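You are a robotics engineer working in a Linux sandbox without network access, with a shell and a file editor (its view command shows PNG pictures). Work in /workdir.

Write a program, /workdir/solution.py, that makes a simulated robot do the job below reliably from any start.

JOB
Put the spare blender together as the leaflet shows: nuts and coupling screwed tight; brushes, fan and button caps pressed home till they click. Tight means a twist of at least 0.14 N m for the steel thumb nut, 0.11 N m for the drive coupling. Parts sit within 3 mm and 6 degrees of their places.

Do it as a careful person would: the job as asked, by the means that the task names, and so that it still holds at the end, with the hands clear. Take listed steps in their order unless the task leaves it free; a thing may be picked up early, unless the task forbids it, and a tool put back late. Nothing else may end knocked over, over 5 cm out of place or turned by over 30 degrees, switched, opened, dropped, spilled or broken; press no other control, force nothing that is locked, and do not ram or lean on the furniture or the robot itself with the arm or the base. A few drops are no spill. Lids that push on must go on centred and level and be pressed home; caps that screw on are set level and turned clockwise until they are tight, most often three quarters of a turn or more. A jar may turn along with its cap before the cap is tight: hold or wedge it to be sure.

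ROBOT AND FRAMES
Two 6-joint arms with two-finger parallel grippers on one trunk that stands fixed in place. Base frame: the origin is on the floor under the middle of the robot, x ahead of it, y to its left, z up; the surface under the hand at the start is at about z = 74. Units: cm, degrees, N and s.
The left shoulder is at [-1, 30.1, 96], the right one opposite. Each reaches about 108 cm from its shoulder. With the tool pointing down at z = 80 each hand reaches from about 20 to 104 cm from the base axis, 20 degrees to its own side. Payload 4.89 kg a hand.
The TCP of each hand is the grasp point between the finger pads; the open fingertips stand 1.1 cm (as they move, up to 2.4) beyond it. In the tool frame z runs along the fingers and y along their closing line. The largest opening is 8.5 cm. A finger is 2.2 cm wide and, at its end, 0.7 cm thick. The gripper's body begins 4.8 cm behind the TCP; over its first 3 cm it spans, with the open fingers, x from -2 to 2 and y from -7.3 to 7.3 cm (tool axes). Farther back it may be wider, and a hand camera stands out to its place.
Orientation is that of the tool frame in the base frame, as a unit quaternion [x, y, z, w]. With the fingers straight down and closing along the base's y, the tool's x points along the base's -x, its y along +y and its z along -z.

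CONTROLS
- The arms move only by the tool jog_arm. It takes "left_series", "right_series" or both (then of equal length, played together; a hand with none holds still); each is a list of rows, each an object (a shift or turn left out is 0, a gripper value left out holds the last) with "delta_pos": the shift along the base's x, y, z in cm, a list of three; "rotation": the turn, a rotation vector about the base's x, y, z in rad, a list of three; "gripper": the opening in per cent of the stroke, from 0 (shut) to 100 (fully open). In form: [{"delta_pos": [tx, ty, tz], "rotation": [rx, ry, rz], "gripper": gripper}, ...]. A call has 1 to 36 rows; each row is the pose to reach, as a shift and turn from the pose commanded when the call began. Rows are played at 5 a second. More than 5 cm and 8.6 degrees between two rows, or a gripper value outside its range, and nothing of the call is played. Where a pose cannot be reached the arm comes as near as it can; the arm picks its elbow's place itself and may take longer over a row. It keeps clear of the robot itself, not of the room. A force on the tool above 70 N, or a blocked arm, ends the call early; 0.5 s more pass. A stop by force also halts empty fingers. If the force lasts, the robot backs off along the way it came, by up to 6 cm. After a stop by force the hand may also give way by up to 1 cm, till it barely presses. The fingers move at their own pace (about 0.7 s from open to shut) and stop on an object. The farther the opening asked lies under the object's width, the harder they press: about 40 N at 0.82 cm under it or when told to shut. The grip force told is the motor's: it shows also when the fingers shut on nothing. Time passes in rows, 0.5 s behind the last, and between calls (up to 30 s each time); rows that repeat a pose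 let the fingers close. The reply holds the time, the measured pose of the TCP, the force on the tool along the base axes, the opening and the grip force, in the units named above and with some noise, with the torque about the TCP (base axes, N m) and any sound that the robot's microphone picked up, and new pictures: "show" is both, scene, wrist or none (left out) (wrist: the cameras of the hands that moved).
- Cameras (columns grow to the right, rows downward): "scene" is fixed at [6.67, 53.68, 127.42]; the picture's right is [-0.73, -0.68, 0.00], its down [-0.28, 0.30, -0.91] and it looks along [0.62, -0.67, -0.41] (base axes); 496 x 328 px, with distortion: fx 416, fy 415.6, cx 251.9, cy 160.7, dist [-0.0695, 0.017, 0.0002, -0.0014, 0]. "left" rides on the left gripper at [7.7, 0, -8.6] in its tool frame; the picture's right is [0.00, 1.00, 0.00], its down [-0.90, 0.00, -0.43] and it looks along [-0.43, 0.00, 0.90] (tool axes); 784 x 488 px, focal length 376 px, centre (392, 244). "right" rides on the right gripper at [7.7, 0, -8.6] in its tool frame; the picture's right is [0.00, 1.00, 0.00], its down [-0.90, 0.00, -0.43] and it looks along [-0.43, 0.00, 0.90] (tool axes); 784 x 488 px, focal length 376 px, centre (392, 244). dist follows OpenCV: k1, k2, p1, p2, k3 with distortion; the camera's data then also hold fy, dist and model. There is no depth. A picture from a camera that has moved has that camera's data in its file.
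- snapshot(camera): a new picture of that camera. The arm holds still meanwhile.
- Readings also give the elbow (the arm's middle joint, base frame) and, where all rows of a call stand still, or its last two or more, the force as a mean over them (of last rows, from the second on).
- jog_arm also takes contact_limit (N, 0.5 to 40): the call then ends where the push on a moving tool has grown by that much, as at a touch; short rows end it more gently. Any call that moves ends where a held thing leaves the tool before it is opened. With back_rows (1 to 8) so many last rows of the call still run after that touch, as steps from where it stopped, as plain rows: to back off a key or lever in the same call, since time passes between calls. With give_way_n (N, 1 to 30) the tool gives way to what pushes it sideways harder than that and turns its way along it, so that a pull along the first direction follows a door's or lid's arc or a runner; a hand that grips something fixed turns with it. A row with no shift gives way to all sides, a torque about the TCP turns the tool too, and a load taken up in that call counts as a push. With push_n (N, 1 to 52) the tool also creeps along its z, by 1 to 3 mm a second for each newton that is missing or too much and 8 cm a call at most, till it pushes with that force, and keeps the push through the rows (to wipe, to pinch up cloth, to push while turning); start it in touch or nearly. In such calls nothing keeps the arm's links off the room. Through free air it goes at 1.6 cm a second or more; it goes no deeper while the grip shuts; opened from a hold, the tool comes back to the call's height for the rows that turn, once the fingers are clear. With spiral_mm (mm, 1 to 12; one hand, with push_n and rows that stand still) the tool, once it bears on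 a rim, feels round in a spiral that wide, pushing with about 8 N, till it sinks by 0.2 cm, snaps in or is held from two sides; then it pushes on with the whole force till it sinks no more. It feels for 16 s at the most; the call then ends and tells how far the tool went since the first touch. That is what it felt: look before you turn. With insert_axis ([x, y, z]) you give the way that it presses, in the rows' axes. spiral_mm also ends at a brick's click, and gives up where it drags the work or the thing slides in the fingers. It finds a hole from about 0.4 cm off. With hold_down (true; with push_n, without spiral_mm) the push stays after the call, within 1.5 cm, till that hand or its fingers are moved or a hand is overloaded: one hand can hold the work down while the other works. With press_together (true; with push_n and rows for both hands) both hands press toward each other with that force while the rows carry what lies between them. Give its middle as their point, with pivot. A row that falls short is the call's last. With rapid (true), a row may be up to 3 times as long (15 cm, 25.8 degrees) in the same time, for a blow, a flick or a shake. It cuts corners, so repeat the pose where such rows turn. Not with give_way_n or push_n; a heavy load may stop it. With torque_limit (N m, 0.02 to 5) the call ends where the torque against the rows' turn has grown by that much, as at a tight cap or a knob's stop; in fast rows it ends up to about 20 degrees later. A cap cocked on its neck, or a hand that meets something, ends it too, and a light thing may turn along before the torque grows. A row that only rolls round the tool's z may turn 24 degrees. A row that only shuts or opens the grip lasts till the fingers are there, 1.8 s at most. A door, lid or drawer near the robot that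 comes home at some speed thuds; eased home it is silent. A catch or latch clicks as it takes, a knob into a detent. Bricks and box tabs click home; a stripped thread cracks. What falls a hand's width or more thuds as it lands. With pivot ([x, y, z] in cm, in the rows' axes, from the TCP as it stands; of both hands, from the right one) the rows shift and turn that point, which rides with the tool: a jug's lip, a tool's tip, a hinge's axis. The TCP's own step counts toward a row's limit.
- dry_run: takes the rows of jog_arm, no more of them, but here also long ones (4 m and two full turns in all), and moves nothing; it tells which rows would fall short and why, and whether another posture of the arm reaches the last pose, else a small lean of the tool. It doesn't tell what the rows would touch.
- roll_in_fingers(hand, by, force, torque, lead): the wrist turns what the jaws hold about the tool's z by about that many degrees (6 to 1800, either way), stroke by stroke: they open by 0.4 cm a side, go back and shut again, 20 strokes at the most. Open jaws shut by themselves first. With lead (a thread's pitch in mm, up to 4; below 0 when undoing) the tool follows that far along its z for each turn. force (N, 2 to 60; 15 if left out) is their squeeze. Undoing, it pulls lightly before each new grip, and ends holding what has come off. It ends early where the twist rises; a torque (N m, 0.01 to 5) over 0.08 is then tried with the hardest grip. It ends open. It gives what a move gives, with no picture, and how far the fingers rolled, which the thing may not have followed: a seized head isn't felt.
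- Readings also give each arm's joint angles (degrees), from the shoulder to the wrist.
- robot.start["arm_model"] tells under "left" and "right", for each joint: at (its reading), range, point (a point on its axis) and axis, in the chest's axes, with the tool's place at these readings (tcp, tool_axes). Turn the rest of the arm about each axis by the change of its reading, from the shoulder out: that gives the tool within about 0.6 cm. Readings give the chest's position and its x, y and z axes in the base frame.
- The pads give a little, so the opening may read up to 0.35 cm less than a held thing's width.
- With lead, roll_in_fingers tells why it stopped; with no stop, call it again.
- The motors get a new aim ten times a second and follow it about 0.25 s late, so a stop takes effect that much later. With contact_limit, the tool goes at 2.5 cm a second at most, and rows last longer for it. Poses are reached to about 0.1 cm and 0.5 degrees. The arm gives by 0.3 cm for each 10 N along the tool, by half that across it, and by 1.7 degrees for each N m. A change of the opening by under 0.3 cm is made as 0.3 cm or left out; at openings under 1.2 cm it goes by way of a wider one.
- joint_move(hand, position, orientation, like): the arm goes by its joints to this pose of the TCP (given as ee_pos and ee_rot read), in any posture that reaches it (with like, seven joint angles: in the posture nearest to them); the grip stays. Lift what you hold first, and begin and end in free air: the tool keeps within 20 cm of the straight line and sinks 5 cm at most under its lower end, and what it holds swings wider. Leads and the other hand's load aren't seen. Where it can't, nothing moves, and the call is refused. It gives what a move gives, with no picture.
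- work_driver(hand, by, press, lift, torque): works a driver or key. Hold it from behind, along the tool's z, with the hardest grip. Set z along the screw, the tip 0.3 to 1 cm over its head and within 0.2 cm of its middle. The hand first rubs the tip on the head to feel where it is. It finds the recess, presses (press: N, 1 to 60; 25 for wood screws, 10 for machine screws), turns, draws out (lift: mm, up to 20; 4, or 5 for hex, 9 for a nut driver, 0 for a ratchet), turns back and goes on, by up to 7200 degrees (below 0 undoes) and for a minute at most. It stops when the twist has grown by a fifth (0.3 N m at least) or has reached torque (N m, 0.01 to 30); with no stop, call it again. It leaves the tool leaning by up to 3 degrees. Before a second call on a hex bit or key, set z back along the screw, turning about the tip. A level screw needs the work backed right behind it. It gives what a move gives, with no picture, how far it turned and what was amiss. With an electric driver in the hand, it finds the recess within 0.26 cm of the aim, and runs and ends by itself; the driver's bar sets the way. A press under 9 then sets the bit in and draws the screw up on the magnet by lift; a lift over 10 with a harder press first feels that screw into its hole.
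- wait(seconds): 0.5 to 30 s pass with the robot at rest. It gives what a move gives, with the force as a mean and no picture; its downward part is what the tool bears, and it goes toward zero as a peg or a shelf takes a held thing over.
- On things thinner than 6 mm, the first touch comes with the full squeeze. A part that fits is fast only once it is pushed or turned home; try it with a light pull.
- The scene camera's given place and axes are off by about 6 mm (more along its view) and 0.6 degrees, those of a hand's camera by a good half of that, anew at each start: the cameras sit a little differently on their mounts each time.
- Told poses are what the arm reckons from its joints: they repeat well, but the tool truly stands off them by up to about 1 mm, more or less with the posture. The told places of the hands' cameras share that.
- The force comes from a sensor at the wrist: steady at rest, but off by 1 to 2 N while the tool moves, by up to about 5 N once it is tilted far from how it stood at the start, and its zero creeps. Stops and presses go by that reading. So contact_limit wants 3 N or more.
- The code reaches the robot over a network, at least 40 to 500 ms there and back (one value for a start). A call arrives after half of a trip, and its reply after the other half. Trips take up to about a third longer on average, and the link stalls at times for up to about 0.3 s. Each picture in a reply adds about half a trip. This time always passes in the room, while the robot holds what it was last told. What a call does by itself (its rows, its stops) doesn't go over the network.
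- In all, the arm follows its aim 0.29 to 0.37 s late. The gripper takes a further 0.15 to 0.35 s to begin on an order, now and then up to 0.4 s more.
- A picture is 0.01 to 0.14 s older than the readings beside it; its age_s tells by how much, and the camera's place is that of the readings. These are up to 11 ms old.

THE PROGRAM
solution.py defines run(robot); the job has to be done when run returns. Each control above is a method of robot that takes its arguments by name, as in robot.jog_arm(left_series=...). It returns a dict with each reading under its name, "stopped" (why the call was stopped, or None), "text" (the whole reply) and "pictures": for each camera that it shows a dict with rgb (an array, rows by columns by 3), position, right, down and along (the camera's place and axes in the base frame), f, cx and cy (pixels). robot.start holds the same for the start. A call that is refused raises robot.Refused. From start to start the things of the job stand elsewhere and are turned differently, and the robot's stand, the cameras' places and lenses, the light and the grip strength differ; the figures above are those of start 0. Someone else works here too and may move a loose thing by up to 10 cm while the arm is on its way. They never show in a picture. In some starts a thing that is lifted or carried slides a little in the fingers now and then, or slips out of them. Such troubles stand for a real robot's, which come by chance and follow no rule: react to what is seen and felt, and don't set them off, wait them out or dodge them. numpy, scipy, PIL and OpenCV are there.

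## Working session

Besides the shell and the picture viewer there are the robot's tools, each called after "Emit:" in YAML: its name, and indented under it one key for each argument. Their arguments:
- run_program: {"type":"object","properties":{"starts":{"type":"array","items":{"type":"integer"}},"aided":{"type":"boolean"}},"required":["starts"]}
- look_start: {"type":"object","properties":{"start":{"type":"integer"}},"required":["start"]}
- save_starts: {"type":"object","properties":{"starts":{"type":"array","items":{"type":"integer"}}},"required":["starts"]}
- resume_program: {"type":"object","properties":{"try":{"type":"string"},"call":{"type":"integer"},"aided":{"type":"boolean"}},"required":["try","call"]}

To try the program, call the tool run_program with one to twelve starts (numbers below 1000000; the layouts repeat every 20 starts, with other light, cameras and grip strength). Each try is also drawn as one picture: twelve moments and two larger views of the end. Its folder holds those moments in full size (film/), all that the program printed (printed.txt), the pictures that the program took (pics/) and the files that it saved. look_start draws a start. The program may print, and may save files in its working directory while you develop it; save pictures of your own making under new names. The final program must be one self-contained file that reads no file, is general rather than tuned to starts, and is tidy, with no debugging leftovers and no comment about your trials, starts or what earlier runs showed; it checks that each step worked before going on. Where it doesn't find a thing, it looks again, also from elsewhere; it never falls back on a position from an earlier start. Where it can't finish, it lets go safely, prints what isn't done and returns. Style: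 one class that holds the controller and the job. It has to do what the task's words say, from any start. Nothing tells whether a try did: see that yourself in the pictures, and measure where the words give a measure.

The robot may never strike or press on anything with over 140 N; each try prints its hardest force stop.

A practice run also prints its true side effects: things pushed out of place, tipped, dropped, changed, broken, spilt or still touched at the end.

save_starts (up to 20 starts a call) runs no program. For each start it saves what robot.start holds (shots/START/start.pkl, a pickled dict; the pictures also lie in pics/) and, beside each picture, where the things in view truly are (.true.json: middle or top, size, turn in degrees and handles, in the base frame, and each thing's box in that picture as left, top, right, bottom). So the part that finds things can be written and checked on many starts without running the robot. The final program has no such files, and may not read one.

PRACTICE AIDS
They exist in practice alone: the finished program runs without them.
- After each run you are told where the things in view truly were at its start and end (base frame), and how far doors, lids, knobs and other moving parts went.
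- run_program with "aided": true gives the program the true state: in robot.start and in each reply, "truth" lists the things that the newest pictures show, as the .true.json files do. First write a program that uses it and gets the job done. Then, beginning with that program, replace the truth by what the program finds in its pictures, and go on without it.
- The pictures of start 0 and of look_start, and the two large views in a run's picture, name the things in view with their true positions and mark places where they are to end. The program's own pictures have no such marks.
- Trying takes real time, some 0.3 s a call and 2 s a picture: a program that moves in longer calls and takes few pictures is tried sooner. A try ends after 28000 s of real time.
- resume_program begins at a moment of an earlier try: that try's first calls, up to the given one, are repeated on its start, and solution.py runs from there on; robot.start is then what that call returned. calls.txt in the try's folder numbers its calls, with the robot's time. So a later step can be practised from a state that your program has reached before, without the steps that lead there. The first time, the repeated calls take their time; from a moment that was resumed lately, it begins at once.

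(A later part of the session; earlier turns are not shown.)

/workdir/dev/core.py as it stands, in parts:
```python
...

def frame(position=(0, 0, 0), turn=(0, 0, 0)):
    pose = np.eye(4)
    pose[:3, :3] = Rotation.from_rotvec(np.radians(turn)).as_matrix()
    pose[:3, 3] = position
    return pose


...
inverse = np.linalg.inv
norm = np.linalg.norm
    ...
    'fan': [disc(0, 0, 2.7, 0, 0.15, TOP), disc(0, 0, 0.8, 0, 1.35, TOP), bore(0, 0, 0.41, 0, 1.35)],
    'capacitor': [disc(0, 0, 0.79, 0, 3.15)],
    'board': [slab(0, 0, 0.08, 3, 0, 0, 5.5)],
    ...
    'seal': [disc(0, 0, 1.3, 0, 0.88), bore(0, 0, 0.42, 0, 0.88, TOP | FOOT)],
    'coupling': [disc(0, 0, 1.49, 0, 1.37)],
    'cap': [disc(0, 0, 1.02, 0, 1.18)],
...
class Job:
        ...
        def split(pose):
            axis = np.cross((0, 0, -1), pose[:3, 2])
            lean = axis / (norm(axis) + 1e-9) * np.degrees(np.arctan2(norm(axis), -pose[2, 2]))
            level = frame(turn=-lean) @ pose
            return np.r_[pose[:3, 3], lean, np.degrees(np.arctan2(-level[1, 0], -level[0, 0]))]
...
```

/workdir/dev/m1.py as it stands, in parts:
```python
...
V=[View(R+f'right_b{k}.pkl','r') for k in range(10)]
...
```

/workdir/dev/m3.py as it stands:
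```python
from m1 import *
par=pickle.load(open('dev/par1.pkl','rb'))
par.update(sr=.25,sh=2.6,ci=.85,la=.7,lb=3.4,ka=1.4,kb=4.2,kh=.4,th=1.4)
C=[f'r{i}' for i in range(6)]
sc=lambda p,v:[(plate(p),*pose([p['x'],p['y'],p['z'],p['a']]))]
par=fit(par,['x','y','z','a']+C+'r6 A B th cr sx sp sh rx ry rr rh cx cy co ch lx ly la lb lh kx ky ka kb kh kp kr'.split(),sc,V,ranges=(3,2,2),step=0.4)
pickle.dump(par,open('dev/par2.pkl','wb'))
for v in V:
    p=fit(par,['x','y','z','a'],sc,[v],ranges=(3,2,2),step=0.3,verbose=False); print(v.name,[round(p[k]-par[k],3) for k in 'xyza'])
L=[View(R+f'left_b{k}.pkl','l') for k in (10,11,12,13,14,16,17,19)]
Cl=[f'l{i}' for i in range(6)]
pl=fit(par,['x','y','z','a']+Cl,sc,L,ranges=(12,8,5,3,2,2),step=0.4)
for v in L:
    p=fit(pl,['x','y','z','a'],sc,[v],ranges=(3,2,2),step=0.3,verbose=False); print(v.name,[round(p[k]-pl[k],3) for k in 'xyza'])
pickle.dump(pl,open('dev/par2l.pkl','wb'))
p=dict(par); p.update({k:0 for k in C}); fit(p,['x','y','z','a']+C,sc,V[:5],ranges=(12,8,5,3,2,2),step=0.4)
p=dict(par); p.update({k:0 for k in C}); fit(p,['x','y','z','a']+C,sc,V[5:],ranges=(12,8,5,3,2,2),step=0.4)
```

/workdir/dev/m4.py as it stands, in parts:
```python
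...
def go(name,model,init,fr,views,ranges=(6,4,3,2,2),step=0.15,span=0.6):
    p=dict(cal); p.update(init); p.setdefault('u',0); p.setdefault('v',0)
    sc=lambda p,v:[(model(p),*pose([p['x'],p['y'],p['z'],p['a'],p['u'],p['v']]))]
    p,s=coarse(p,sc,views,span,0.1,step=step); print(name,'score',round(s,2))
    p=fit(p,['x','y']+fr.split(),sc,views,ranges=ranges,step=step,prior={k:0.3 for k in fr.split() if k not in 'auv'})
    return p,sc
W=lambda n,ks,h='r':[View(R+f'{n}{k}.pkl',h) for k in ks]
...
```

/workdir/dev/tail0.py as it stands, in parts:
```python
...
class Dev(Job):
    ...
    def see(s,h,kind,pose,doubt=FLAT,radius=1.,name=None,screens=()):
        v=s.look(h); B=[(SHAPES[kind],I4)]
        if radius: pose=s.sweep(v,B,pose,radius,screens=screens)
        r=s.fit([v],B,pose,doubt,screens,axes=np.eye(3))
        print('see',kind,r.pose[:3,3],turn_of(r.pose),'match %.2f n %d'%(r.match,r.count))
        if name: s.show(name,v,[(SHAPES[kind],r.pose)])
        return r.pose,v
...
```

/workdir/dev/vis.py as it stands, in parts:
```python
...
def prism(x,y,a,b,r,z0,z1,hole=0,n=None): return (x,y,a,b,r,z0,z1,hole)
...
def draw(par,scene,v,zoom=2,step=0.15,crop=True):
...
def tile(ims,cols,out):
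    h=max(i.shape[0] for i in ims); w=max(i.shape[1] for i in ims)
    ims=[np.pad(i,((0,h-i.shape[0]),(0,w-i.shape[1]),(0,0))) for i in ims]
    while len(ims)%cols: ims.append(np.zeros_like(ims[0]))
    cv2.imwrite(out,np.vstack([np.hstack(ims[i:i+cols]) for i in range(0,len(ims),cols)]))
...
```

View /workdir/view/a.jpg

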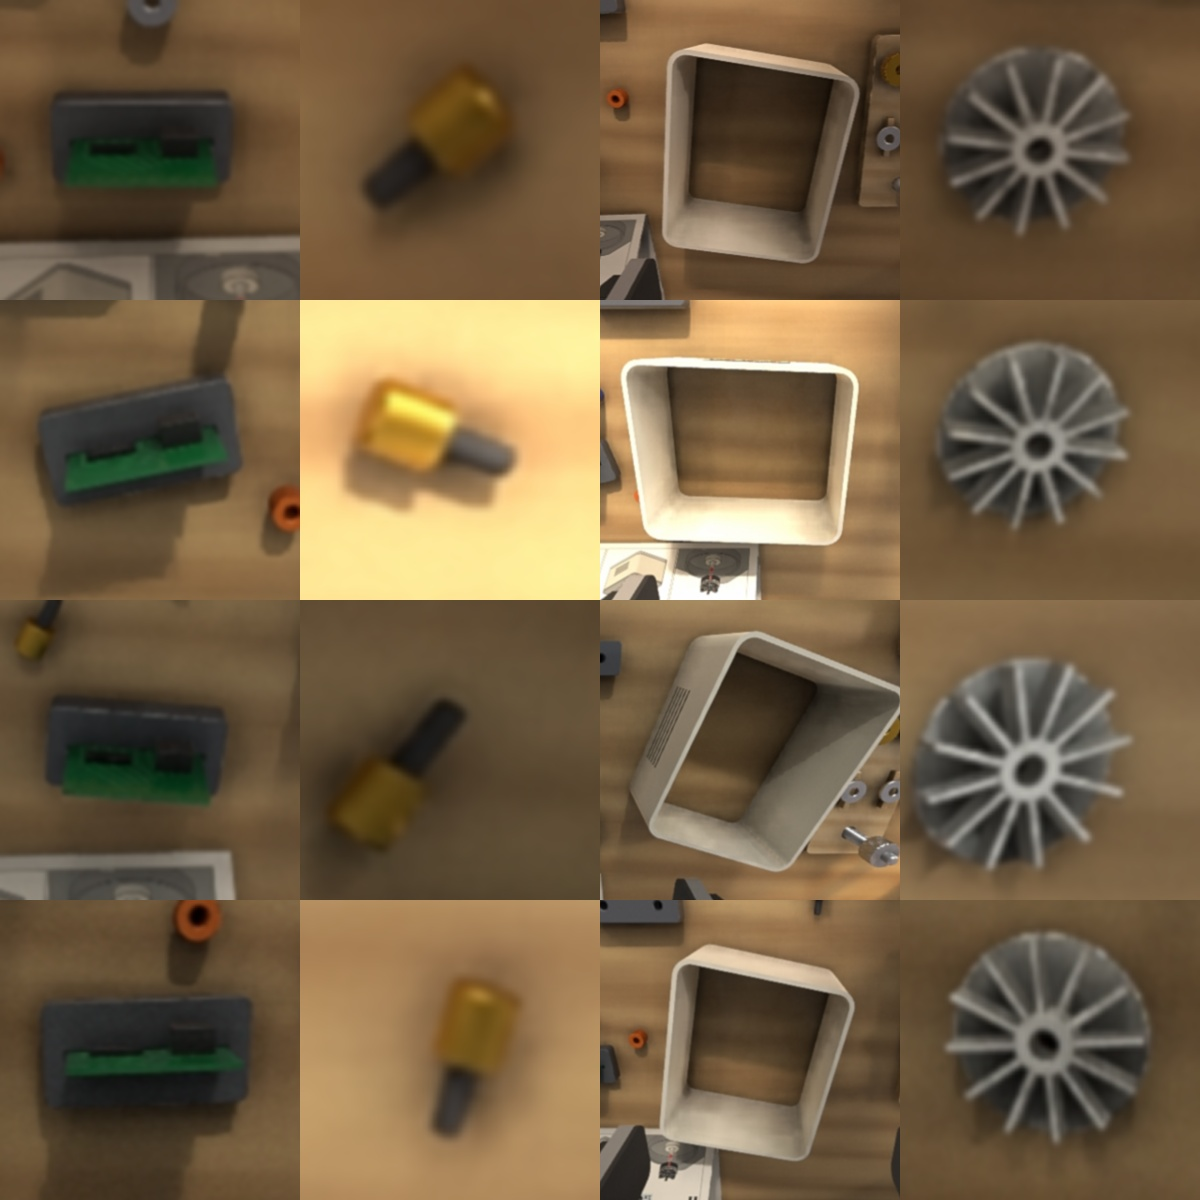

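```bash
cd /workdir && cp dev/core.py dev/core_old.py && cat > dev/geo.py <<'EOF'
from functools import lru_cache
from itertools import product
from types import SimpleNamespace as Record

import cv2
import numpy as np
from numpy.linalg import inv as inverse, norm
from scipy.spatial.transform import Rotation

TABLE = 74.0
PAIR = (-1, 1)
HANDS = ('right', 'left')
TOP, FOOT, SIDES = 1, 2, 4
ALL = TOP | FOOT | SIDES

# Log brightness, red over green and green over blue, all against the table's wood; then their tolerances.
PAINTS = {
    'wood': (0.0, 0.0, 0.0, 0.7, 0.07, 0.09), 'orange': (-0.25, 0.44, 0.36, 0.5, 0.16, 0.22),
    'white': (0.45, -0.17, -0.26, 0.3, 0.08, 0.12), 'cream': (0.3, -0.14, -0.19, 0.45, 0.07, 0.1),
    'steel': (-0.05, -0.18, -0.32, 0.4, 0.08, 0.12), 'grey': (-0.6, -0.21, -0.36, 0.4, 0.08, 0.12),
    'black': (-1.1, -0.17, -0.32, 0.45, 0.1, 0.15), 'brass': (-0.4, 0.05, 0.65, 0.55, 0.12, 0.3),
    'lacquer': (-0.9, -0.8, 0.08, 0.6, 0.35, 0.25), 'navy': (-0.6, -0.4, -0.95, 0.6, 0.25, 0.35),
    'green': (-0.35, -0.72, 0.3, 0.5, 0.25, 0.22), 'blue': (-0.4, -0.8, -0.8, 0.5, 0.3, 0.25),
    'yellow': (-0.05, -0.02, 0.85, 0.5, 0.12, 0.3), 'red': (-0.45, 0.85, -0.38, 0.5, 0.3, 0.22),
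}


def frame(position=(0, 0, 0), turn=(0, 0, 0)):
    pose = np.eye(4)
    pose[:3, :3] = Rotation.from_rotvec(np.radians(turn)).as_matrix()
    pose[:3, 3] = position
    return pose


def spin(angle):
    return frame(turn=(0, 0, angle))


def pointing(position, yaw=0.0, lean=0.0):
    return frame(position, (0, 0, yaw)) @ frame(turn=(0, 180 + lean, 0))


def shifted(pose, shift):
    pose = pose.copy()
    pose[:3, 3] += shift
    return pose


def raised(pose, height):
    return shifted(pose, (0, 0, height))


def turned(pose, turn):
    return frame(pose[:3, 3], turn) @ shifted(pose, -pose[:3, 3])


def carry(pose, points):
    return np.asarray(points) @ pose[:3, :3].T + pose[:3, 3]


def turn_of(matrix):
    return np.degrees(Rotation.from_matrix(matrix[:3, :3]).as_rotvec())


def slab(x, y, half_x, half_y, corner, low, high, paint=None, edges=ALL, hole=False):
    return x, y, half_x, half_y, corner, low, high, edges, hole, list(PAINTS).index(paint) if paint else -1


def disc(x, y, radius, low, high, paint=None, edges=ALL):
    return slab(x, y, radius, radius, radius, low, high, paint, edges)


def bore(x, y, radius, low, high, edges=TOP):
    return slab(x, y, radius, radius, radius, low, high, None, edges, True)


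def distances(solids, points):
    points = points[..., None, :]
    gap_x = np.abs(points[..., 0] - solids[:, 0]) - solids[:, 2] + solids[:, 4]
    gap_y = np.abs(points[..., 1] - solids[:, 1]) - solids[:, 3] + solids[:, 4]
    flat = np.hypot(gap_x.clip(0), gap_y.clip(0)) + np.maximum(gap_x, gap_y).clip(None, 0) - solids[:, 4]
    tall = np.maximum(solids[:, 5] - points[..., 2], points[..., 2] - solids[:, 6]) - 0.1 * solids[:, 8]
    return np.hypot(flat.clip(0), tall.clip(0)) + np.maximum(flat, tall).clip(None, 0)


def distance(solids, points):
    each, holes = distances(solids, points), solids[:, 8] > 0
    nearest = each[..., ~holes].min(-1)
    return np.maximum(nearest, -each[..., holes].min(-1)) if holes.any() else nearest


def bounds(solids):
    middle = np.array([0, 0, (solids[:, 5].min() + solids[:, 6].max()) / 2])
    across = (norm(np.abs(solids[:, :2]) + solids[:, 2:4] - solids[:, 4:5], axis=1) + solids[:, 4]).max()
    return middle, across, np.hypot(across, np.ptp(solids[:, 5:7]) / 2)


def cast(solids, pose, origins, ends, margin=0.0):
    """The way that each ray goes till it enters the solids; infinite where it misses them."""
    origins, ends = np.broadcast_arrays(carry(inverse(pose), origins), carry(inverse(pose), ends))
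    lengths = norm(ends - origins, axis=1)
    ways = (ends - origins) / lengths[:, None]
    middle, _, size = bounds(solids)
    along = ((middle - origins) * ways).sum(1)
    live = np.flatnonzero((((middle - origins) ** 2).sum(1) - along ** 2 < size ** 2) & (along > -size))
    gone, limit = np.maximum(along - size, 0.07), np.minimum(along + size, lengths - margin)
    hits = np.full(len(origins), np.inf)
    while len(live):
        gap = distance(solids, origins[live] + ways[live] * gone[live, None])
        hits[live[gap < -0.02]] = gone[live[gap < -0.02]]
        gone[live] += np.maximum(gap, 0.05 + 0.02 * np.minimum(gone[live], 3))
        live = live[(gap >= -0.02) & (gone[live] < limit[live])]
    return hits


def rim(half_x, half_y, corner, step):
    pieces = []
    for quarter in range(4):
        a, b = (half_y, half_x) if quarter % 2 else (half_x, half_y)
        count = int(round(2 * (b - corner) / step))
        along = ((np.arange(count) + 0.5) / max(count, 1) * 2 - 1) * (b - corner)
        line = np.array([a + 1j * along, np.full(count, 1j)])
        count = max(int(round(np.pi / 2 * corner / step)), 3 * (corner == a))
        arc = np.exp(0.5j * np.pi * (np.arange(count) + 0.5) / max(count, 1))
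        bend = np.array([complex(a - corner, b - corner) + corner * arc, 1j * arc])
        pieces.append(np.hstack([line, bend]) * 1j ** quarter)
    return np.hstack(pieces)


def outline(solids, eye, step):
    """Points on the edges that may show from the eye, and the edges' directions."""
    rows = [np.zeros((0, 6))]
    for x, y, half_x, half_y, corner, low, high, edges, _, _ in solids[solids[:, 7] > 0]:
        at, way = rim(half_x, half_y, corner, step)
        for flag, z in ((TOP, high), (FOOT, low)):
            if int(edges) & flag:
                rows.append(np.c_[x + at.real, y + at.imag, np.full(len(at), z), way.real, way.imag, 0 * at.real])
        toward = complex(eye[0] - x, eye[1] - y)
        if int(edges) & SIDES and corner == half_x == half_y and abs(toward) > corner:
            sides = [corner * np.exp(1j * (np.angle(toward) + j * np.arccos(corner / abs(toward)))) for j in PAIR]
        elif int(edges) & SIDES and corner == 0:
            sides = [complex(i * half_x, j * half_y) for i, j in product(PAIR, PAIR)]
        else:
            sides = []
        for side in sides:
            heights = np.arange(low + step / 2, high, step)
            rows.append(np.outer(heights, (0, 0, 1, 0, 0, 0)) + (x + side.real, y + side.imag, 0, 0, 0, 1))
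    rows = np.vstack(rows)
    return rows[:, :3], rows[:, 3:]


def patches(solids, pose, eye, count=16):
    """Points of the painted surfaces that face the eye, and the numbers of their paints."""
    middle, _, size = bounds(solids)
    middle = carry(pose, middle)
    across = np.linalg.svd((middle - eye)[None])[2][1:]
    line = np.linspace(-size, size, count)
    ends = 2 * (middle + np.array(list(product(line, line))) @ across) - eye
    hits = cast(solids, pose, eye[None], ends)
    ways = (ends - eye)[np.isfinite(hits)]
    points = eye + ways * (hits[np.isfinite(hits)] / norm(ways, axis=1))[:, None]
    filled = solids[solids[:, 8] == 0]
    paints = filled[distances(filled, carry(inverse(pose), points)).argmin(1), 9].astype(int)
    return points[paints >= 0], paints[paints >= 0]


STUDS = [(2.2 + 2.7 * i, 2.7 * j) for i in PAIR for j in PAIR]
RODS = [(-2.6, 5.5 * j) for j in PAIR]
BUTTONS = {'green': (-5.87, 4.8), 'blue': (-5.87, 1.6), 'yellow': (-5.87, -1.6), 'red': (-5.87, -4.8)}
SHAPES = {name: np.array(solids, float) for name, solids in {
    'plate': [slab(0, 0, 8.3, 7, 1.45, 0, 1.53, 'grey', TOP), disc(-5.7, -4.5, 1.08, 1.53, 2.73, 'black'),
              bore(-5.7, -4.5, 0.85, 1.63, 2.73, 0), slab(-5.5, 1.6, 0.67, 3.48, 0.1, 1.53, 2.95, 'black')]
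             + [disc(x, y, 0.25, 1.53, 4.15, None, 0) for x, y in STUDS]
             + [disc(x, y, 0.27, 1.53, 12.93, None, SIDES) for x, y in RODS],
    'block': [slab(0, 0, 1.4, 4.18, 0.3, 0, 1.93, 'grey', TOP)] + [bore(0, 2.4 * j, 0.33, 0.2, 1.93) for j in PAIR],
    'holder': [slab(0, 0, 2.0, 3.8, 0.3, 0, 1.6, 'grey', TOP)],
    'mount': [disc(0, 0, 0.79, 0, 1.38, 'orange'), bore(0, 0, 0.32, 0, 1.38, TOP | FOOT)],
    'motor': [slab(0, 0, 3.48, 4.19, 0.55, 0, 0.4, 'grey', TOP), disc(0, 0, 2.2, 0.4, 5.1, 'steel', TOP),
              disc(0, 0, 2.56, 1.4, 4.1), disc(0, 0, 1.89, 5.1, 5.5, 'steel', TOP),
              disc(0, 0, 0.39, 5.5, 10.25, None, TOP | SIDES)]
             + [bore(2.7 * i, 2.7 * j, 0.36, 0, 0.4) for i in PAIR for j in PAIR]
             + [disc(0, 3.35 * j, 0.75, 0.4, 3.78, 'black') for j in PAIR]
             + [bore(0, 3.35 * j, 0.33, 2, 3.78) for j in PAIR],
    'brush': [disc(0, 0, 0.31, 0.1, 1.6, 'black', FOOT | SIDES), disc(0, 0, 0.69, 1.6, 2.88, 'brass')],
    'fan': [disc(0, 0, 2.7, 0, 0.15, 'grey', TOP), disc(0, 0, 0.8, 0, 1.35, 'steel', TOP), bore(0, 0, 0.41, 0, 1.35)],
    'capacitor': [disc(0, 0, 0.79, 0, 3.0, 'navy', FOOT | SIDES), disc(0, 0, 0.77, 3.0, 3.17, 'steel', TOP)],
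    'board': [slab(0, 0, 0.08, 3, 0, 0, 5.5, 'lacquer')],
    'housing': [slab(0, 0, 8.3, 7, 1.45, 0, 9.2, 'cream'), slab(0, 0, 7.92, 6.62, 1.07, 0, 9.2, None, TOP | FOOT, True)],
    'deck': [slab(0, 0, 8.3, 7, 1.45, 0, 0.55, 'grey', TOP), disc(2.2, 0, 4.4, 0.55, 2.15, 'grey', TOP),
             bore(2.2, 0, 4.0, 0.65, 2.15), bore(2.2, 0, 0.55, 0, 0.55)]
            + [bore(x, y, 0.34, 0, 0.55) for x, y in RODS]
            + [disc(x, y, 0.87, 0.45, 0.6, None, TOP) for x, y in BUTTONS.values()]
            + [disc(x, y, 0.28, 0.55, 1.3, None, 0) for x, y in BUTTONS.values()],
    'nut': [disc(0, 0, 0.7, 0, 0.6, None, 0), disc(0, 0, 1.04, 0.6, 1.98, 'steel', TOP | SIDES), bore(0, 0, 0.3, 0, 1.98)],
    'seal': [disc(0, 0, 1.3, 0, 0.88, 'white'), bore(0, 0, 0.42, 0, 0.88, TOP | FOOT)],
    'coupling': [disc(0, 0, 1.49, 0, 1.37, 'black')],
    **{colour: [disc(0, 0, 1.02, 0, 1.18, colour)] for colour in BUTTONS},
}.items()}


def reach_of_tips(width):
    return 2.43 - 0.0235 * (width - 1) ** 2


def finger_solids(width):
    tip, solids = reach_of_tips(width), []
    for j in PAIR:
        solids += [slab(0, j * (width / 2 + 0.37), 1.12, 0.37, 0, tip - 3.9, tip + 0.03),
                   slab(0, j * (width / 2 + 1.0), 0.85, 0.35, 0, tip - 3.9, tip - 0.6),
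                   slab(0, j * (width / 2 + 1.7), 1.6, 1.65, 0, tip - 6.0, tip - 3.8),
                   slab(0, j * (width / 4 + 4.0), 1.9, 3.9 - width / 4, 0, -8.0, tip - 5.3)]
    return np.array(solids, float)


def corners(solids):
    signs = np.array(list(product(PAIR, PAIR, PAIR)))
    middles, halves = np.c_[solids[:, :2], solids[:, 5:7].mean(1)], np.c_[solids[:, 2:4], np.ptp(solids[:, 5:7], axis=1) / 2]
    return middles[:, None] + halves[:, None] * signs


def posture(hand, pose):
    """The arm's posture for a pose of its tool, with balls that cover its links; None if out of reach."""
    mirror = np.array([1, 1 if hand == 'right' else -1, 1.0])
    base, up = np.array([6, -42, 96.0]), np.array([0, 0, 1.0])
    tool_x, tool_z = pose[:3, 0] * mirror, pose[:3, 2] * mirror
    wrist = pose[:3, 3] * mirror - base - 24.2 * tool_z
    if norm(wrist[:2]) < 25:
        return None
    swing = np.arctan2(wrist[1], wrist[0]) - np.arcsin(13.4 / norm(wrist[:2]))
    out, side = np.array([np.cos(swing), np.sin(swing), 0]), np.array([-np.sin(swing), np.cos(swing), 0])
    pitch = np.arctan2(-tool_z @ out, -tool_z[2])
    link = out * np.cos(pitch) - up * np.sin(pitch)
    end = wrist - 10 * link - 12.7 * side
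    bend = ((end @ out) ** 2 + end[2] ** 2 - 42.5 ** 2 - 39.2 ** 2) / (2 * 42.5 * 39.2)
    if abs(bend) >= 1:
        return None
    bend = np.arccos(bend)
    lift = np.arctan2(end @ out, end[2]) - np.arctan2(39.2 * np.sin(bend), 42.5 + 39.2 * np.cos(bend))
    roll = np.arctan2(-tool_x @ np.cross(tool_z, link), -tool_x @ link)
    elbow = 42.5 * (out * np.sin(lift) + up * np.cos(lift)) + 0.7 * side
    balls = [(elbow + side, 6.0), ((elbow + 2 * end) / 3, 4.2), (end - 1.8 * side, 4.3), (end + 6 * side, 4.3),
             (wrist - 11.8 * link, 4.3), (wrist - 5 * link, 4.3), (wrist - 1.8 * tool_z, 4.3), (wrist + 5 * tool_z, 4.0)]
    return Record(bend=np.degrees(bend), roll=np.degrees(roll), skew=np.degrees(np.arcsin(tool_z @ side)),
                  balls=np.array([[*((centre + base) * mirror), radius] for centre, radius in balls]))


def sample(image, pixels):
    flat = pixels.reshape(-1, 2).astype(np.float32)
    flat = np.vstack([flat, np.zeros((-len(flat) % 1024 or 1024, 2), np.float32)]).reshape(-1, 1024, 2)
    values = cv2.remap(image, flat, None, cv2.INTER_LINEAR)
    return values.reshape(-1, *image.shape[2:])[:pixels.size // 2].reshape(*pixels.shape[:-1], *image.shape[2:])


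def edge_field(mixed):
    """Per pixel the doubled angle of the gradient, as a vector that nears length 1 on a clear edge."""
    dx, dy = (cv2.Sobel(mixed, cv2.CV_32F, *order) / 8 for order in ((1, 0), (0, 1)))
    xx, xy, yy = (cv2.transform(a * b, np.ones((1, 3), np.float32)) for a, b in ((dx, dx), (dx, dy), (dy, dy)))
    return np.dstack([xx - yy, 2 * xy]) / (xx + yy + (0.03 * (mixed[..., 0] + 25)) ** 2)[..., None]


def likeness(shades, paints):
    table = np.array(list(PAINTS.values()), np.float32)[paints]
    return np.exp(-0.5 * (((shades - table[..., :3]) / table[..., 3:]) ** 2).sum(-1))


def stance(kind, tilt):
    """The pose of a thing that rests at the origin, tipped over by 0, 90 or 180 degrees."""
    middle, across, _ = bounds(SHAPES[kind])
    return frame((0, 0, across if tilt == 90 else middle[2]), (0, tilt, 0)) @ frame(-middle)
EOF
cat > dev/see.py <<'EOF'


CELL = 0.25
LEVELS = np.array([0.2, 0.7, 1.3, 2.0, 3.2, 5.3, 9.2])


@lru_cache(None)
def template(kind, tilt):
    """Edge points with their directions, and surface points with their paints, as seen from above."""
    solids, pose = SHAPES[kind], stance(kind, tilt)
    eye, size = np.array([0.01, 0.0, 500.0]), bounds(solids)[1]
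    points, ways = outline(solids, carry(inverse(pose), eye), 0.2 + 0.07 * size)
    points, ways = carry(pose, points), ways @ pose[:3, :3].T
    keep = (np.abs(ways[:, 2]) < 0.7) & np.isinf(cast(solids, pose, points, eye[None]))
    spots, paints = patches(solids, pose, eye, 40)
    some = np.random.default_rng(0).permutation(len(spots))[:40]
    return points[keep], np.arctan2(ways[keep, 1], ways[keep, 0]), spots[some], paints[some]


class Job:
    def __init__(self, robot):
        self.robot = robot
        self.state = dict(robot.start)
        self.mount_error = {hand: np.eye(4) for hand in HANDS}
        self.wood = {}

    # ---- pictures ----

    def view_of(self, picture, hand, tool, width):
        told = frame(picture['position'])
        told[:3, :3] = Rotation.from_matrix(np.c_[picture['right'], picture['down'], picture['along']]).as_matrix()
        rgb = cv2.GaussianBlur(picture['rgb'].astype(np.float32), (0, 0), 0.7)
        view = Record(hand=hand, told=told, focal=picture['f'], centre=np.array([picture['cx'], picture['cy']]) - 0.5,
                      rgb=rgb,
                      mixed=rgb @ np.array([[0.4, 0.9, 0.3], [0.45, -0.9, 0.5], [0.15, 0, -0.8]], np.float32),
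                      shade=np.log(rgb + 8) @ np.array([[1 / 3, 1, 0], [1 / 3, -1, 1], [1 / 3, 0, -1]], np.float32),
                      fingers=(finger_solids(width), tool), clear=np.ones(rgb.shape[:2], np.float32))
        view.edges = edge_field(view.mixed)
        for pixels in self.project(view, carry(tool, corners(view.fingers[0]))):
            cv2.fillConvexPoly(view.clear, cv2.convexHull(pixels.clip(-5000, 5000).astype(np.int32)), 0)
        view.clear = cv2.erode(view.clear, np.ones((9, 9), np.uint8), borderValue=0)
        return view

    def camera(self, view):
        return view.told @ self.mount_error[view.hand]

    def project(self, view, points):
        local = carry(inverse(self.camera(view)), points)
        return local[..., :2] / np.maximum(local[..., 2:], 1e-3) * view.focal + view.centre

    def unhidden(self, view, points, bodies):
        seen = sample(view.clear, self.project(view, points)) > 0.5
        for solids, pose in bodies:
            seen[seen] = np.isinf(cast(solids, pose, points[seen], self.camera(view)[None, :3, 3], 2))
        return seen

    def contour(self, view, bodies, screens=(), spacing=4.0):
        eye = self.camera(view)[:3, 3]
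        points, ways = [], []
        for solids, pose in bodies:
            at, way = outline(solids, carry(inverse(pose), eye), spacing * norm(eye - pose[:3, 3]) / view.focal)
            points.append(carry(pose, at))
            ways.append(way @ pose[:3, :3].T)
        points, ways = np.vstack(points), np.vstack(ways)
        keep = norm(np.cross(points - eye, ways), axis=1) > 0.3 * norm(points - eye, axis=1)
        keep[keep] = self.unhidden(view, points[keep], [*bodies, *screens])
        return points[keep], ways[keep]

    def normals(self, view, points, ways):
        pixels = self.project(view, points)
        along = self.project(view, points + 0.01 * ways) - pixels
        return pixels, along[..., ::-1] * (-1, 1) / (norm(along, axis=-1, keepdims=True) + 1e-12)

    def edge_match(self, view, points, ways, field):
        pixels, normal = self.normals(view, points, ways)
        field = sample(field, pixels)
        return field[..., 0] * (normal[..., 0] ** 2 - normal[..., 1] ** 2) + field[..., 1] * 2 * normal.prod(-1)

    def paint_match(self, views, solids, pose, screens=()):
        found = []
        for view in views:
            points, paints = patches(solids, pose, self.camera(view)[:3, 3])
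            seen = self.unhidden(view, points, screens)
            shades = sample(view.shade, self.project(view, points[seen])) - self.wood[view.hand]
            found.append(likeness(shades, paints[seen]))
        found = np.hstack(found)
        return found.sum() / (len(found) + 1)

    @staticmethod
    def nearest_edges(view, pixels, normal, span):
        steps = np.arange(-span - 1.5, span + 1.6, 0.5)
        line = pixels[:, None] + normal[:, None] * steps[:, None]
        across = normal[:, None, ::-1] * (-1, 1)
        profile = sum(sample(view.mixed, line + k * across) for k in (-1, 0, 1)) / 3
        slope = norm(profile[:, 2:] - profile[:, :-2], axis=2)
        strength = slope[:, 1:-1] / (profile[:, 2:-2, 0] + 25)
        peaks = (slope[:, 1:-1] >= slope[:, :-2]) & (slope[:, 1:-1] > slope[:, 2:])
        merit = np.sqrt(strength) * peaks * np.exp(-(steps[2:-2] / span) ** 2)
        index, best = np.arange(len(pixels)), merit.argmax(1)
        before, here, after = (slope[index, best + k] for k in range(3))
        offset = steps[2 + best] + 0.25 * np.clip((before - after) / np.minimum(before - 2 * here + after, -1e-6), -1, 1)
        return offset, np.clip((strength[index, best] - 0.015) / 0.08, 0, 1) * peaks[index, best]

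    def fit(self, views, bodies, pose, doubt, screens=(), spans=(5, 3, 2, 1.5), axes=np.eye(3), calibrate=False):
        """Lays the edges of bodies, given relative to the pose, on those of the views.

        The doubt tells how far the pose may be off along and about the axes."""
        stiffness = 1 / np.r_[doubt, [0.4] * 6 if calibrate else []] ** 2
        total = np.zeros(len(stiffness))
        for number, span in enumerate(spans):
            if number in (0, 2):
                placed = [(solids, pose @ offset) for solids, offset in bodies]
                contours = [self.contour(view, placed, screens) for view in views]
                contours = [(carry(inverse(pose), points), ways @ pose[:3, :3]) for points, ways in contours]
            rows, offsets, weights = [], [], []
            for view, (points, ways) in zip(views, contours):
                points, camera = carry(pose, points), self.camera(view)
                pixels, normal = self.normals(view, points, ways @ pose[:3, :3].T)
                offset, weight = self.nearest_edges(view, pixels, normal, span)
                local = carry(inverse(camera), points)
                pull = np.c_[normal, -(normal * local[:, :2]).sum(1) / local[:, 2]] * view.focal / local[:, 2:]
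                world = pull @ camera[:3, :3].T
                row = [world @ axes, np.radians(np.cross(points - pose[:3, 3], world)) @ axes]
                rows.append(np.hstack(row + [-pull, -np.radians(np.cross(local, pull))] * calibrate))
                offsets.append(offset)
                weights.append(weight / max(1.0, np.sqrt(len(weight) / 20)))
            rows, offsets, weights = np.vstack(rows), np.hstack(offsets), np.hstack(weights)
            step = np.zeros(len(total))
            for scale in np.geomspace(span, max(0.5, span / 5), 6):
                robust = 2 * weights / (1 + ((rows @ step - offsets) / scale) ** 2)
                information = rows.T * robust @ rows + np.diag(stiffness)
                step = np.linalg.solve(information, rows.T @ (robust * offsets) - stiffness * total)
            total += step
            pose = shifted(turned(pose, axes @ step[3:6]), axes @ step[:3])
            if calibrate:
                self.mount_error[views[0].hand] = self.mount_error[views[0].hand] @ frame(step[6:9], step[9:])
        matches = np.hstack([self.edge_match(view, carry(pose, points), ways @ pose[:3, :3].T, view.edges)
                             for view, (points, ways) in zip(views, contours)])
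        return Record(pose=pose, match=matches.sum() / (len(matches) + 3), count=len(matches), change=total,
                      spread=np.sqrt(np.diag(inverse(information))))

    def sweep(self, view, bodies, pose, radius, yaws=(0,), screens=()):
        """The pose on a level grid around the given one whose edges match best."""
        step = max(2.0 * norm(self.camera(view)[:3, 3] - pose[:3, 3]) / view.focal, radius / 12)
        line = np.arange(-int(radius / step), int(radius / step) + 1) * step
        shifts = np.array(list(product(line, line, [0])))
        field = cv2.GaussianBlur(view.edges, (0, 0), 1.5)
        best = -9, pose
        for yaw in yaws:
            trial = turned(pose, (0, 0, yaw))
            points, ways = self.contour(view, [(solids, trial @ offset) for solids, offset in bodies], screens, 6)
            scores = self.edge_match(view, points + shifts[:, None], ways, field).sum(1) / (len(points) + 3)
            if scores.max() > best[0]:
                best = scores.max(), shifted(trial, shifts[scores.argmax()])
        return best[1]

    def chart(self, views, low, high):
        """Top views of the area between two corners, one for each level: mean edges and shades."""
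        shape = tuple(np.ceil((np.array(high) - low) / CELL).astype(int))
        fine = (2 * shape[1], 2 * shape[0])
        chart = Record(low=np.array(low, float), shape=shape, edges=[], shades=[], maps={}, bare=np.zeros(shape))
        for level in LEVELS:
            total = np.zeros((*shape, 6), np.float32)
            plane = np.array([[0, CELL / 2, low[0] - CELL / 4], [CELL / 2, 0, low[1] - CELL / 4], [0, 0, TABLE + level], [0, 0, 1]])
            for view in views:
                lens = np.array([[view.focal, 0, view.centre[0]], [0, view.focal, view.centre[1]], [0, 0, 1]])
                warp = lens @ inverse(self.camera(view))[:3] @ plane
                mixed, shade, clear = (cv2.warpPerspective(image, warp, fine, flags=cv2.INTER_LINEAR | cv2.WARP_INVERSE_MAP)
                                       for image in (view.mixed, view.shade, view.clear))
                edges, shade, clear = (cv2.resize(image, shape[::-1], interpolation=cv2.INTER_AREA)
                                       for image in (edge_field(mixed), shade, clear))
                shade -= self.wood[view.hand]
                x, y = (np.arange(count) * CELL + start - at for count, start, at in zip(shape, low, self.camera(view)[:2, 3]))
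                weight = (clear > 0.99) / (1 + (x[:, None] ** 2 + y ** 2) / 20 ** 2) ** 2
                total += np.dstack([edges, shade, np.ones(shape, np.float32)]) * weight[..., None].astype(np.float32)
                if level == LEVELS[0]:
                    chart.bare = np.maximum(chart.bare, likeness(shade, 0) * (clear > 0.99))
            total /= total[..., 5:] + 1e-3
            chart.edges.append(cv2.GaussianBlur(total[..., :2], (0, 0), 0.6))
            chart.shades.append(total[..., 2:5])
        return chart

    @staticmethod
    def evidence(chart, level, feature):
        """A chart's map of edges in one of eight directions, or of a paint (features from 8 on), with a border."""
        if (level, feature) not in chart.maps:
            angle = 2 * np.pi * feature / 8
            found = (likeness(chart.shades[level], feature - 8) if feature >= 8
                     else chart.edges[level] @ np.array([np.cos(angle), -np.sin(angle)], np.float32))
            chart.maps[level, feature] = np.pad(found, 48)
        return chart.maps[level, feature]

    def spot(self, chart, kind, tilt, yaws, count):
        """The likeliest poses of a thing on a chart, each with its score."""
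        points, angles, spots, paints = template(kind, tilt)
        places = np.vstack([points, spots])
        levels = np.abs(places[:, 2:] - LEVELS).argmin(1)
        rows, columns = chart.shape
        scores = np.zeros((len(yaws), 2, rows, columns), np.float32)
        for score, yaw in zip(scores, yaws):
            cells = np.round(carry(spin(yaw), places)[:, :2] / CELL).astype(int) + 48
            features = np.r_[np.round((angles + np.radians(yaw)) * 8 / np.pi).astype(int) % 8, paints + 8]
            for (row, column), level, feature in zip(cells, levels, features):
                score[int(feature >= 8)] += self.evidence(chart, level, feature)[row:row + rows, column:column + columns]
        scores = np.sqrt(scores[:, 0].clip(0) * scores[:, 1] / (len(points) * len(spots)))
        best, found = scores.max(0), []
        for _ in range(count):
            row, column = np.unravel_index(best.argmax(), best.shape)
            at = frame((*(chart.low + CELL * np.array([row, column])), TABLE), (0, 0, yaws[scores[:, row, column].argmax()]))
            found.append((best[row, column], at @ stance(kind, tilt)))
            cv2.circle(best, (int(column), int(row)), int(1.2 * bounds(SHAPES[kind])[1] / CELL) + 3, 0, -1)
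        return found
EOF
cat > dev/off.py <<'EOF'
import pickle,sys,time,os
for f in ['geo.py','see.py']+os.environ.get('PARTS','').split():
    exec(compile(open('/workdir/dev/'+f).read(),f,'exec'))
np.set_printoptions(precision=2, suppress=True, linewidth=200)
def load(s,J=None):
    j=(J or Job)(Record(start={})); vs=[]; truth={}
    for d in pickle.load(open(f'/workdir/data/sv_{s}.pkl','rb')):
        p=dict(d['pic']); p['rgb']=cv2.imdecode(p['rgb'],1)
        vs.append(j.view_of(p,d['hand'],d['tool'],d['width']))
        for t in d['truth'] or []:
            truth[(t['name'],round(t['centre'][0]),round(t['centre'][1]))]=t
    for h in HANDS:
        sh=np.vstack([v.shade[::4,::4][v.clear[::4,::4]>0] for v in vs if v.hand==h])
        j.wood[h]=np.median(sh[(sh[:,2]>0.2)&(sh[:,1]>0.08)],0)
    return j,vs,list(truth.values())
def save(name,rgb): cv2.imwrite('/workdir/view/'+name,np.ascontiguousarray(rgb[:,:,::-1].clip(0,255).astype('u1')))
NAMES={'rubber mount':'mount','blender motor':'motor','circuit board':'board','capacitor':'capacitor','blender housing':'housing','blender deck':'deck','shaft seal':'seal','carbon brush':'brush','cooling fan':'fan','steel thumb nut':'nut','drive coupling':'coupling',**{c+' button cap':c for c in BUTTONS}}
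EOF
cat > /tmp/a.py <<'EOF'
exec(open('/workdir/dev/off.py').read())
Y=lambda n,st:list(range(0,n,st))
K={'plate':(1,0,Y(360,5)),'deck':(1,0,Y(360,5)),'housing':(1,0,Y(180,4)),'motor':(1,0,Y(180,10)),'block':(1,0,Y(180,10)),'holder':(1,0,Y(180,10)),'fan':(1,0,[0]),'coupling':(1,0,[0]),'seal':(1,0,[0]),'mount':(4,0,[0]),'nut':(2,0,[0]),'capacitor':(1,0,[0]),'brush':(2,90,Y(360,15)),**{c:(1,0,[0]) for c in BUTTONS}}
for s in map(int,sys.argv[1:]):
    j,vs,tr=load(s); t0=time.time()
    ch=j.chart(vs,(28,-75),(112,40)); t1=time.time()
    for k,(n,tilt,yaws) in K.items():
        f=j.spot(ch,k,tilt,yaws,n+2); T=np.array([t['centre'][:2] for t in tr if NAMES.get(t['name'])==('board' if k=='holder' else k)]).reshape(-1,2)
        out=[]
        for sc,p in f:
            c=carry(p,bounds(SHAPES[k])[0])[:2]; e=norm(T-c,axis=1).min(initial=99)
            out.append('%.2f'%sc+('*%.1f'%e if e<1.5 else '(%d,%d)'%tuple(c)))
        print(k,*out,end=' | ')
    print('t',round(t1-t0,1),round(time.time()-t1,1))
EOF
python3 /tmp/a.py 0 2 9
```

```text
plate 0.62(74,-22) 0.54(89,-54) 0.21(102,-30) | deck 0.68*0.3 0.35(74,-22) 0.19(102,-37) | housing 0.55*0.5 0.35(102,-19) 0.32(73,-22) | motor 0.37*0.4 0.27(101,-38) 0.25(89,-53) | block 0.51(73,-6) 0.48(67,-20) 0.44(100,-36) | holder 0.57(67,-20) 0.55(101,-37) 0.52(93,-49) | fan 0.46(83,-50) 0.39(91,-54) 0.39(103,-37) | coupling 0.65*0.4 0.47(68,-26) 0.33(93,-53) | seal 0.48*0.4 0.34(109,-10) 0.33(110,-35) | mount 0.55*0.5 0.53*0.5 0.42*0.4 0.36*0.4 0.09*1.1 0.09(51,-17) | nut 0.64*0.3 0.56(86,27) 0.52(86,23) 0.48*0.6 | capacitor 0.46*0.4 0.43(84,-61) 0.42(98,-40) | brush 0.32*0.4 0.29*0.3 0.26(63,-56) 0.26(51,-44) | green 0.64(71,-34) 0.26(83,-50) 0.17(91,-14) | blue 0.52(66,-11) 0.29(83,-54) 0.11(78,-7) | yellow 0.66(63,-56) 0.23(80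,28) 0.23(80,24) | red 0.65(54,-36) 0.25(84,-60) 0.11(98,-40) | t 3.7 2.6
plate 0.58(58,-17) 0.55(72,-44) 0.24(107,-39) | deck 0.69*0.4 0.32(59,-17) 0.16(109,-39) | housing 0.58*0.4 0.38(58,-17) 0.37(89,-26) | motor 0.43*0.6 0.32(70,-42) 0.29(77,-48) | block 0.50(58,0) 0.48(51,-15) 0.45(67,-48) | holder 0.57(52,-16) 0.51(104,-34) 0.50(70,-43) | fan 0.48(71,-43) 0.46(77,-50) 0.42(79,-41) | coupling 0.59*0.5 0.45(53,-22) 0.30(64,-48) | seal 0.61*0.4 0.37(110,-13) 0.34(84,-7) | mount 0.58*0.4 0.57*0.4 0.55*0.4 0.38*0.5 0.09(51,16) 0.09(50,0) | nut 0.62*0.5 0.57*0.5 0.56(71,28) 0.55(71,32) | capacitor 0.51*0.5 0.46(43,-42) 0.43(77,-51) | brush 0.37*0.1 0.33*0.4 0.26(65,33) 0.24(53,-13) | green 0.68*0.7 0.32(77,-50) 0.09(84,-25) | blue 0.60(46,-9) 0.35(78,-47) 0.14(67,-6) | yellow 0.70(44,-38) 0.29(79,-44) 0.27(65,29) | red 0.62(44,-31) 0.38(79,-41) 0.09(84,-28) | t 2.2 2.3
plate 0.59(74,-27) 0.58(88,-57) 0.22(104,-44) | deck 0.69*0.8 0.32(74,-27) 0.19(104,-45) | housing 0.57*0.1 0.34(73,-27) 0.34(104,-32) | motor 0.32*0.9 0.27(90,-57) 0.25(104,-43) | block 0.57(74,-11) 0.47(67,-25) 0.44(88,-52) | holder 0.55(68,-26) 0.52(93,-52) 0.51(84,-52) | fan 0.46(83,-53) 0.42(91,-57) 0.39(106,-43) | coupling 0.68*0.8 0.43(69,-32) 0.32(92,-56) | seal 0.63*0.8 0.37(106,-35) 0.33(103,-35) | mount 0.54*0.7 0.52*0.1 0.52*0.7 0.49*0.3 0.13(102,39) 0.10(82,-11) | nut 0.61*0.8 0.60*0.8 0.54(86,18) 0.53(86,22) | capacitor 0.56*0.7 0.45(64,-38) 0.42(81,-41) | brush 0.37*0.6 0.34*0.8 0.26(72,-56) 0.26(68,-39) | green 0.67(71,-46) 0.31(83,-53) 0.18(93,-14) | blue 0.62(91,-33) 0.30(83,-56) 0.13(57,-30) | yellow 0.61(72,-56) 0.24(83,-59) 0.23(80,23) | red 0.63(57,-62) 0.27(83,-62) 0.24(100,39) | t 2.7 2.4
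```

```bash
cd /workdir
head -20 dev/m4.py | cut -c1-200; grep -n "def \|^V" dev/m3.py dev/vis.py | cut -c1-160; ls runs/006_start2 runs/005_start2 | head -40; ls runs/006_start2/pics | head -80 | tr '\n' ' '
```

```text
from m1 import *
base=pickle.load(open('dev/par2l.pkl','rb'))
cal={k:v for k,v in base.items() if k[0] in'rl' and k[1:].isdigit()}
def go(name,model,init,fr,views,ranges=(6,4,3,2,2),step=0.15,span=0.6):
    p=dict(cal); p.update(init); p.setdefault('u',0); p.setdefault('v',0)
    sc=lambda p,v:[(model(p),*pose([p['x'],p['y'],p['z'],p['a'],p['u'],p['v']]))]
    p,s=coarse(p,sc,views,span,0.1,step=step); print(name,'score',round(s,2))
    p=fit(p,['x','y']+fr.split(),sc,views,ranges=ranges,step=step,prior={k:0.3 for k in fr.split() if k not in 'auv'})
    return p,sc
W=lambda n,ks,h='r':[View(R+f'{n}{k}.pkl',h) for k in ks]
if __name__=='__main__':
    def motor(p):
        return [prism(0,0,p['A'],p['B'],p['cr'],0,p['th'])]+[cyl(i*p['sp'],j*p['sp'],p['hr'],0,p['th'],1) for i in(-1,1) for j in(-1,1)]+\
        [cyl(0,0,p['br'],p['b0'],p['b1']),cyl(0,0,p['wr'],p['th'],p['w1']),cyl(0,0,p['cr2'],p['w1'],p['c1']),cyl(0,0,p['cr3'],p['c1'],p['c2']),cyl(0,0,p['sr'],p['c2'],p['sh'])]+\
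        [cyl(i*p['hx'],0,p['ho'],p['th'],p['hh']) for i in(-1,1)]+[cyl(i*p['hx'],0,p['hi'],p['hh']-1.5,p['hh'],1) for i in(-1,1)]
    Vm=W('motor',range(4))+[V[0],V[2],V[6],V[7],V[8],V[9]]
    p,sc=go('motor',motor,dict(x=53.8,y=-32.2,z=74,a=91,A=4.2,B=3.5,cr=.5,th=.3,sp=2.7,hr=.33,br=2.4,b0=1.5,b1=3.8,wr=2.2,w1=4.6,cr2=2.0,c1=5.2,cr3=1.75,c2=5.5,sr=.4,sh=10.3,hx=3.2,ho=.7,hh=3.6,hi=.33
    tile([draw(p,sc,v,3) for v in [Vm[i] for i in(0,1,4,5,6,7)]],3,'view/a.png')
dev/vis.py:4:def prism(x,y,a,b,r,z0,z1,hole=0,n=None): return (x,y,a,b,r,z0,z1,hole)
dev/vis.py:5:def cyl(x,y,r,z0,z1,hole=0): return (x,y,r,r,r,z0,z1,hole)
dev/vis.py:6:def sdf(S,P):
dev/vis.py:15:def rim(s,s0,step):
dev/vis.py:30:def edges(S,S0,eye,step):
dev/vis.py:44:def visible(S,P,eye):
dev/vis.py:48:    def __init__(s,f,hand=None):
dev/vis.py:54:    def cam(s,c):
dev/vis.py:56:def project(P,cam):
dev/vis.py:59:def free(uv):
dev/vis.py:62:def search(img,uv,nr,rng):
dev/vis.py:73:def pose(v):
dev/vis.py:75:def fit(par,free_keys,scene,views,ranges=(8,5,3,2,2),step=0.3,prior={},verbose=True,mask=free):
dev/vis.py:78:    def camof(p,v): return v.cam(np.array([p.get(f'{v.hand}{i}',0.) for i in range(7)]))
dev/vis.py:92:        def res(x):
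dev/vis.py:111:def draw(par,scene,v,zoom=2,step=0.15,crop=True):
dev/vis.py:121:def tile(ims,cols,out):
dev/vis.py:126:def grad(v,sig):
dev/vis.py:135:def coarse(par,scene,views,span,d,sig=2,keys=('x','y'),step=0.4,mask=free):
runs/005_start2:
board0.pkl
board0.png
board1.pkl
board1.png
board2.pkl
board2.png
board3.pkl
board3.png
brush0.pkl
brush0.png
brush1.pkl
brush1.png
brush2.pkl
brush2.png
brush3.pkl
brush3.png
calls.txt
coup0.pkl
coup0.png
coup1.pkl
coup1.png
coup2.pkl
coup2.png
coup3.pkl
coup3.png
deck2.pkl
deck2.png
fan0.pkl
fan0.png
fan1.pkl
fan1.png
fan2.pkl
fan2.png
fan3.pkl
fan3.png
film
film.png
hous0.pkl
hous0.png
000_left.json 000_left.png 000_right.json 000_right.png 000_scene.json 000_scene.png 007_left.json 007_left.png 010_left.json 010_left.png 011_right.json 011_right.png 014_left.json 014_left.png 015_right.json 015_right.png 017_left.json 017_left.png 018_right.json 018_right.png 020_left.json 020_left.png 021_right.json 021_right.png 024_left.json 024_left.png 027_left.json 027_left.png 060_right.json 060_right.png 
```

```bash
cd /workdir && cat > /tmp/b.py <<'EOF'
import sys; sys.path.insert(0,'/workdir/dev')
from m4 import *
Vb=W('board',range(4))
p,sc=go('holder',lambda p:[prism(0,0,p['A'],p['B'],p['cr'],0,p['h'])],dict(x=73.4,y=-9.8,z=74.05,a=12,A=1.9,B=3.8,cr=.3,h=1.6),'a A B h',Vb+[V[1],V[2],V[3]])
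ims=[draw(p,sc,v,3) for v in Vb]
p,sc=go('board',lambda p:[prism(0,0,p['A'],p['B'],0.001,0,p['h'])],dict(x=73.6,y=-9.8,z=74.25,a=12,A=.08,B=3,h=5.5),'a u v A B h',Vb+[V[1],V[2],V[3]])
ims+=[draw(p,sc,v,3) for v in Vb]
tile([cv2.resize(i,(390,390)) for i in ims],4,'view/a.png')
EOF
python3 /tmp/b.py
```

```text
holder score 0.31
med res 0.51 0.30 0.21 1.04 0.24 0.23 0.24
{'x': 74.034, 'y': -9.608, 'a': 11.742, 'A': 1.983, 'B': 3.961, 'h': 1.452}
board score 0.38
med res 0.13 0.10 0.42 0.42 0.15 0.28 0.25
{'x': 73.271, 'y': -7.38, 'a': 11.758, 'u': -0.287, 'v': 0.856, 'A': 0.0, 'B': 2.989, 'h': 5.444}
```

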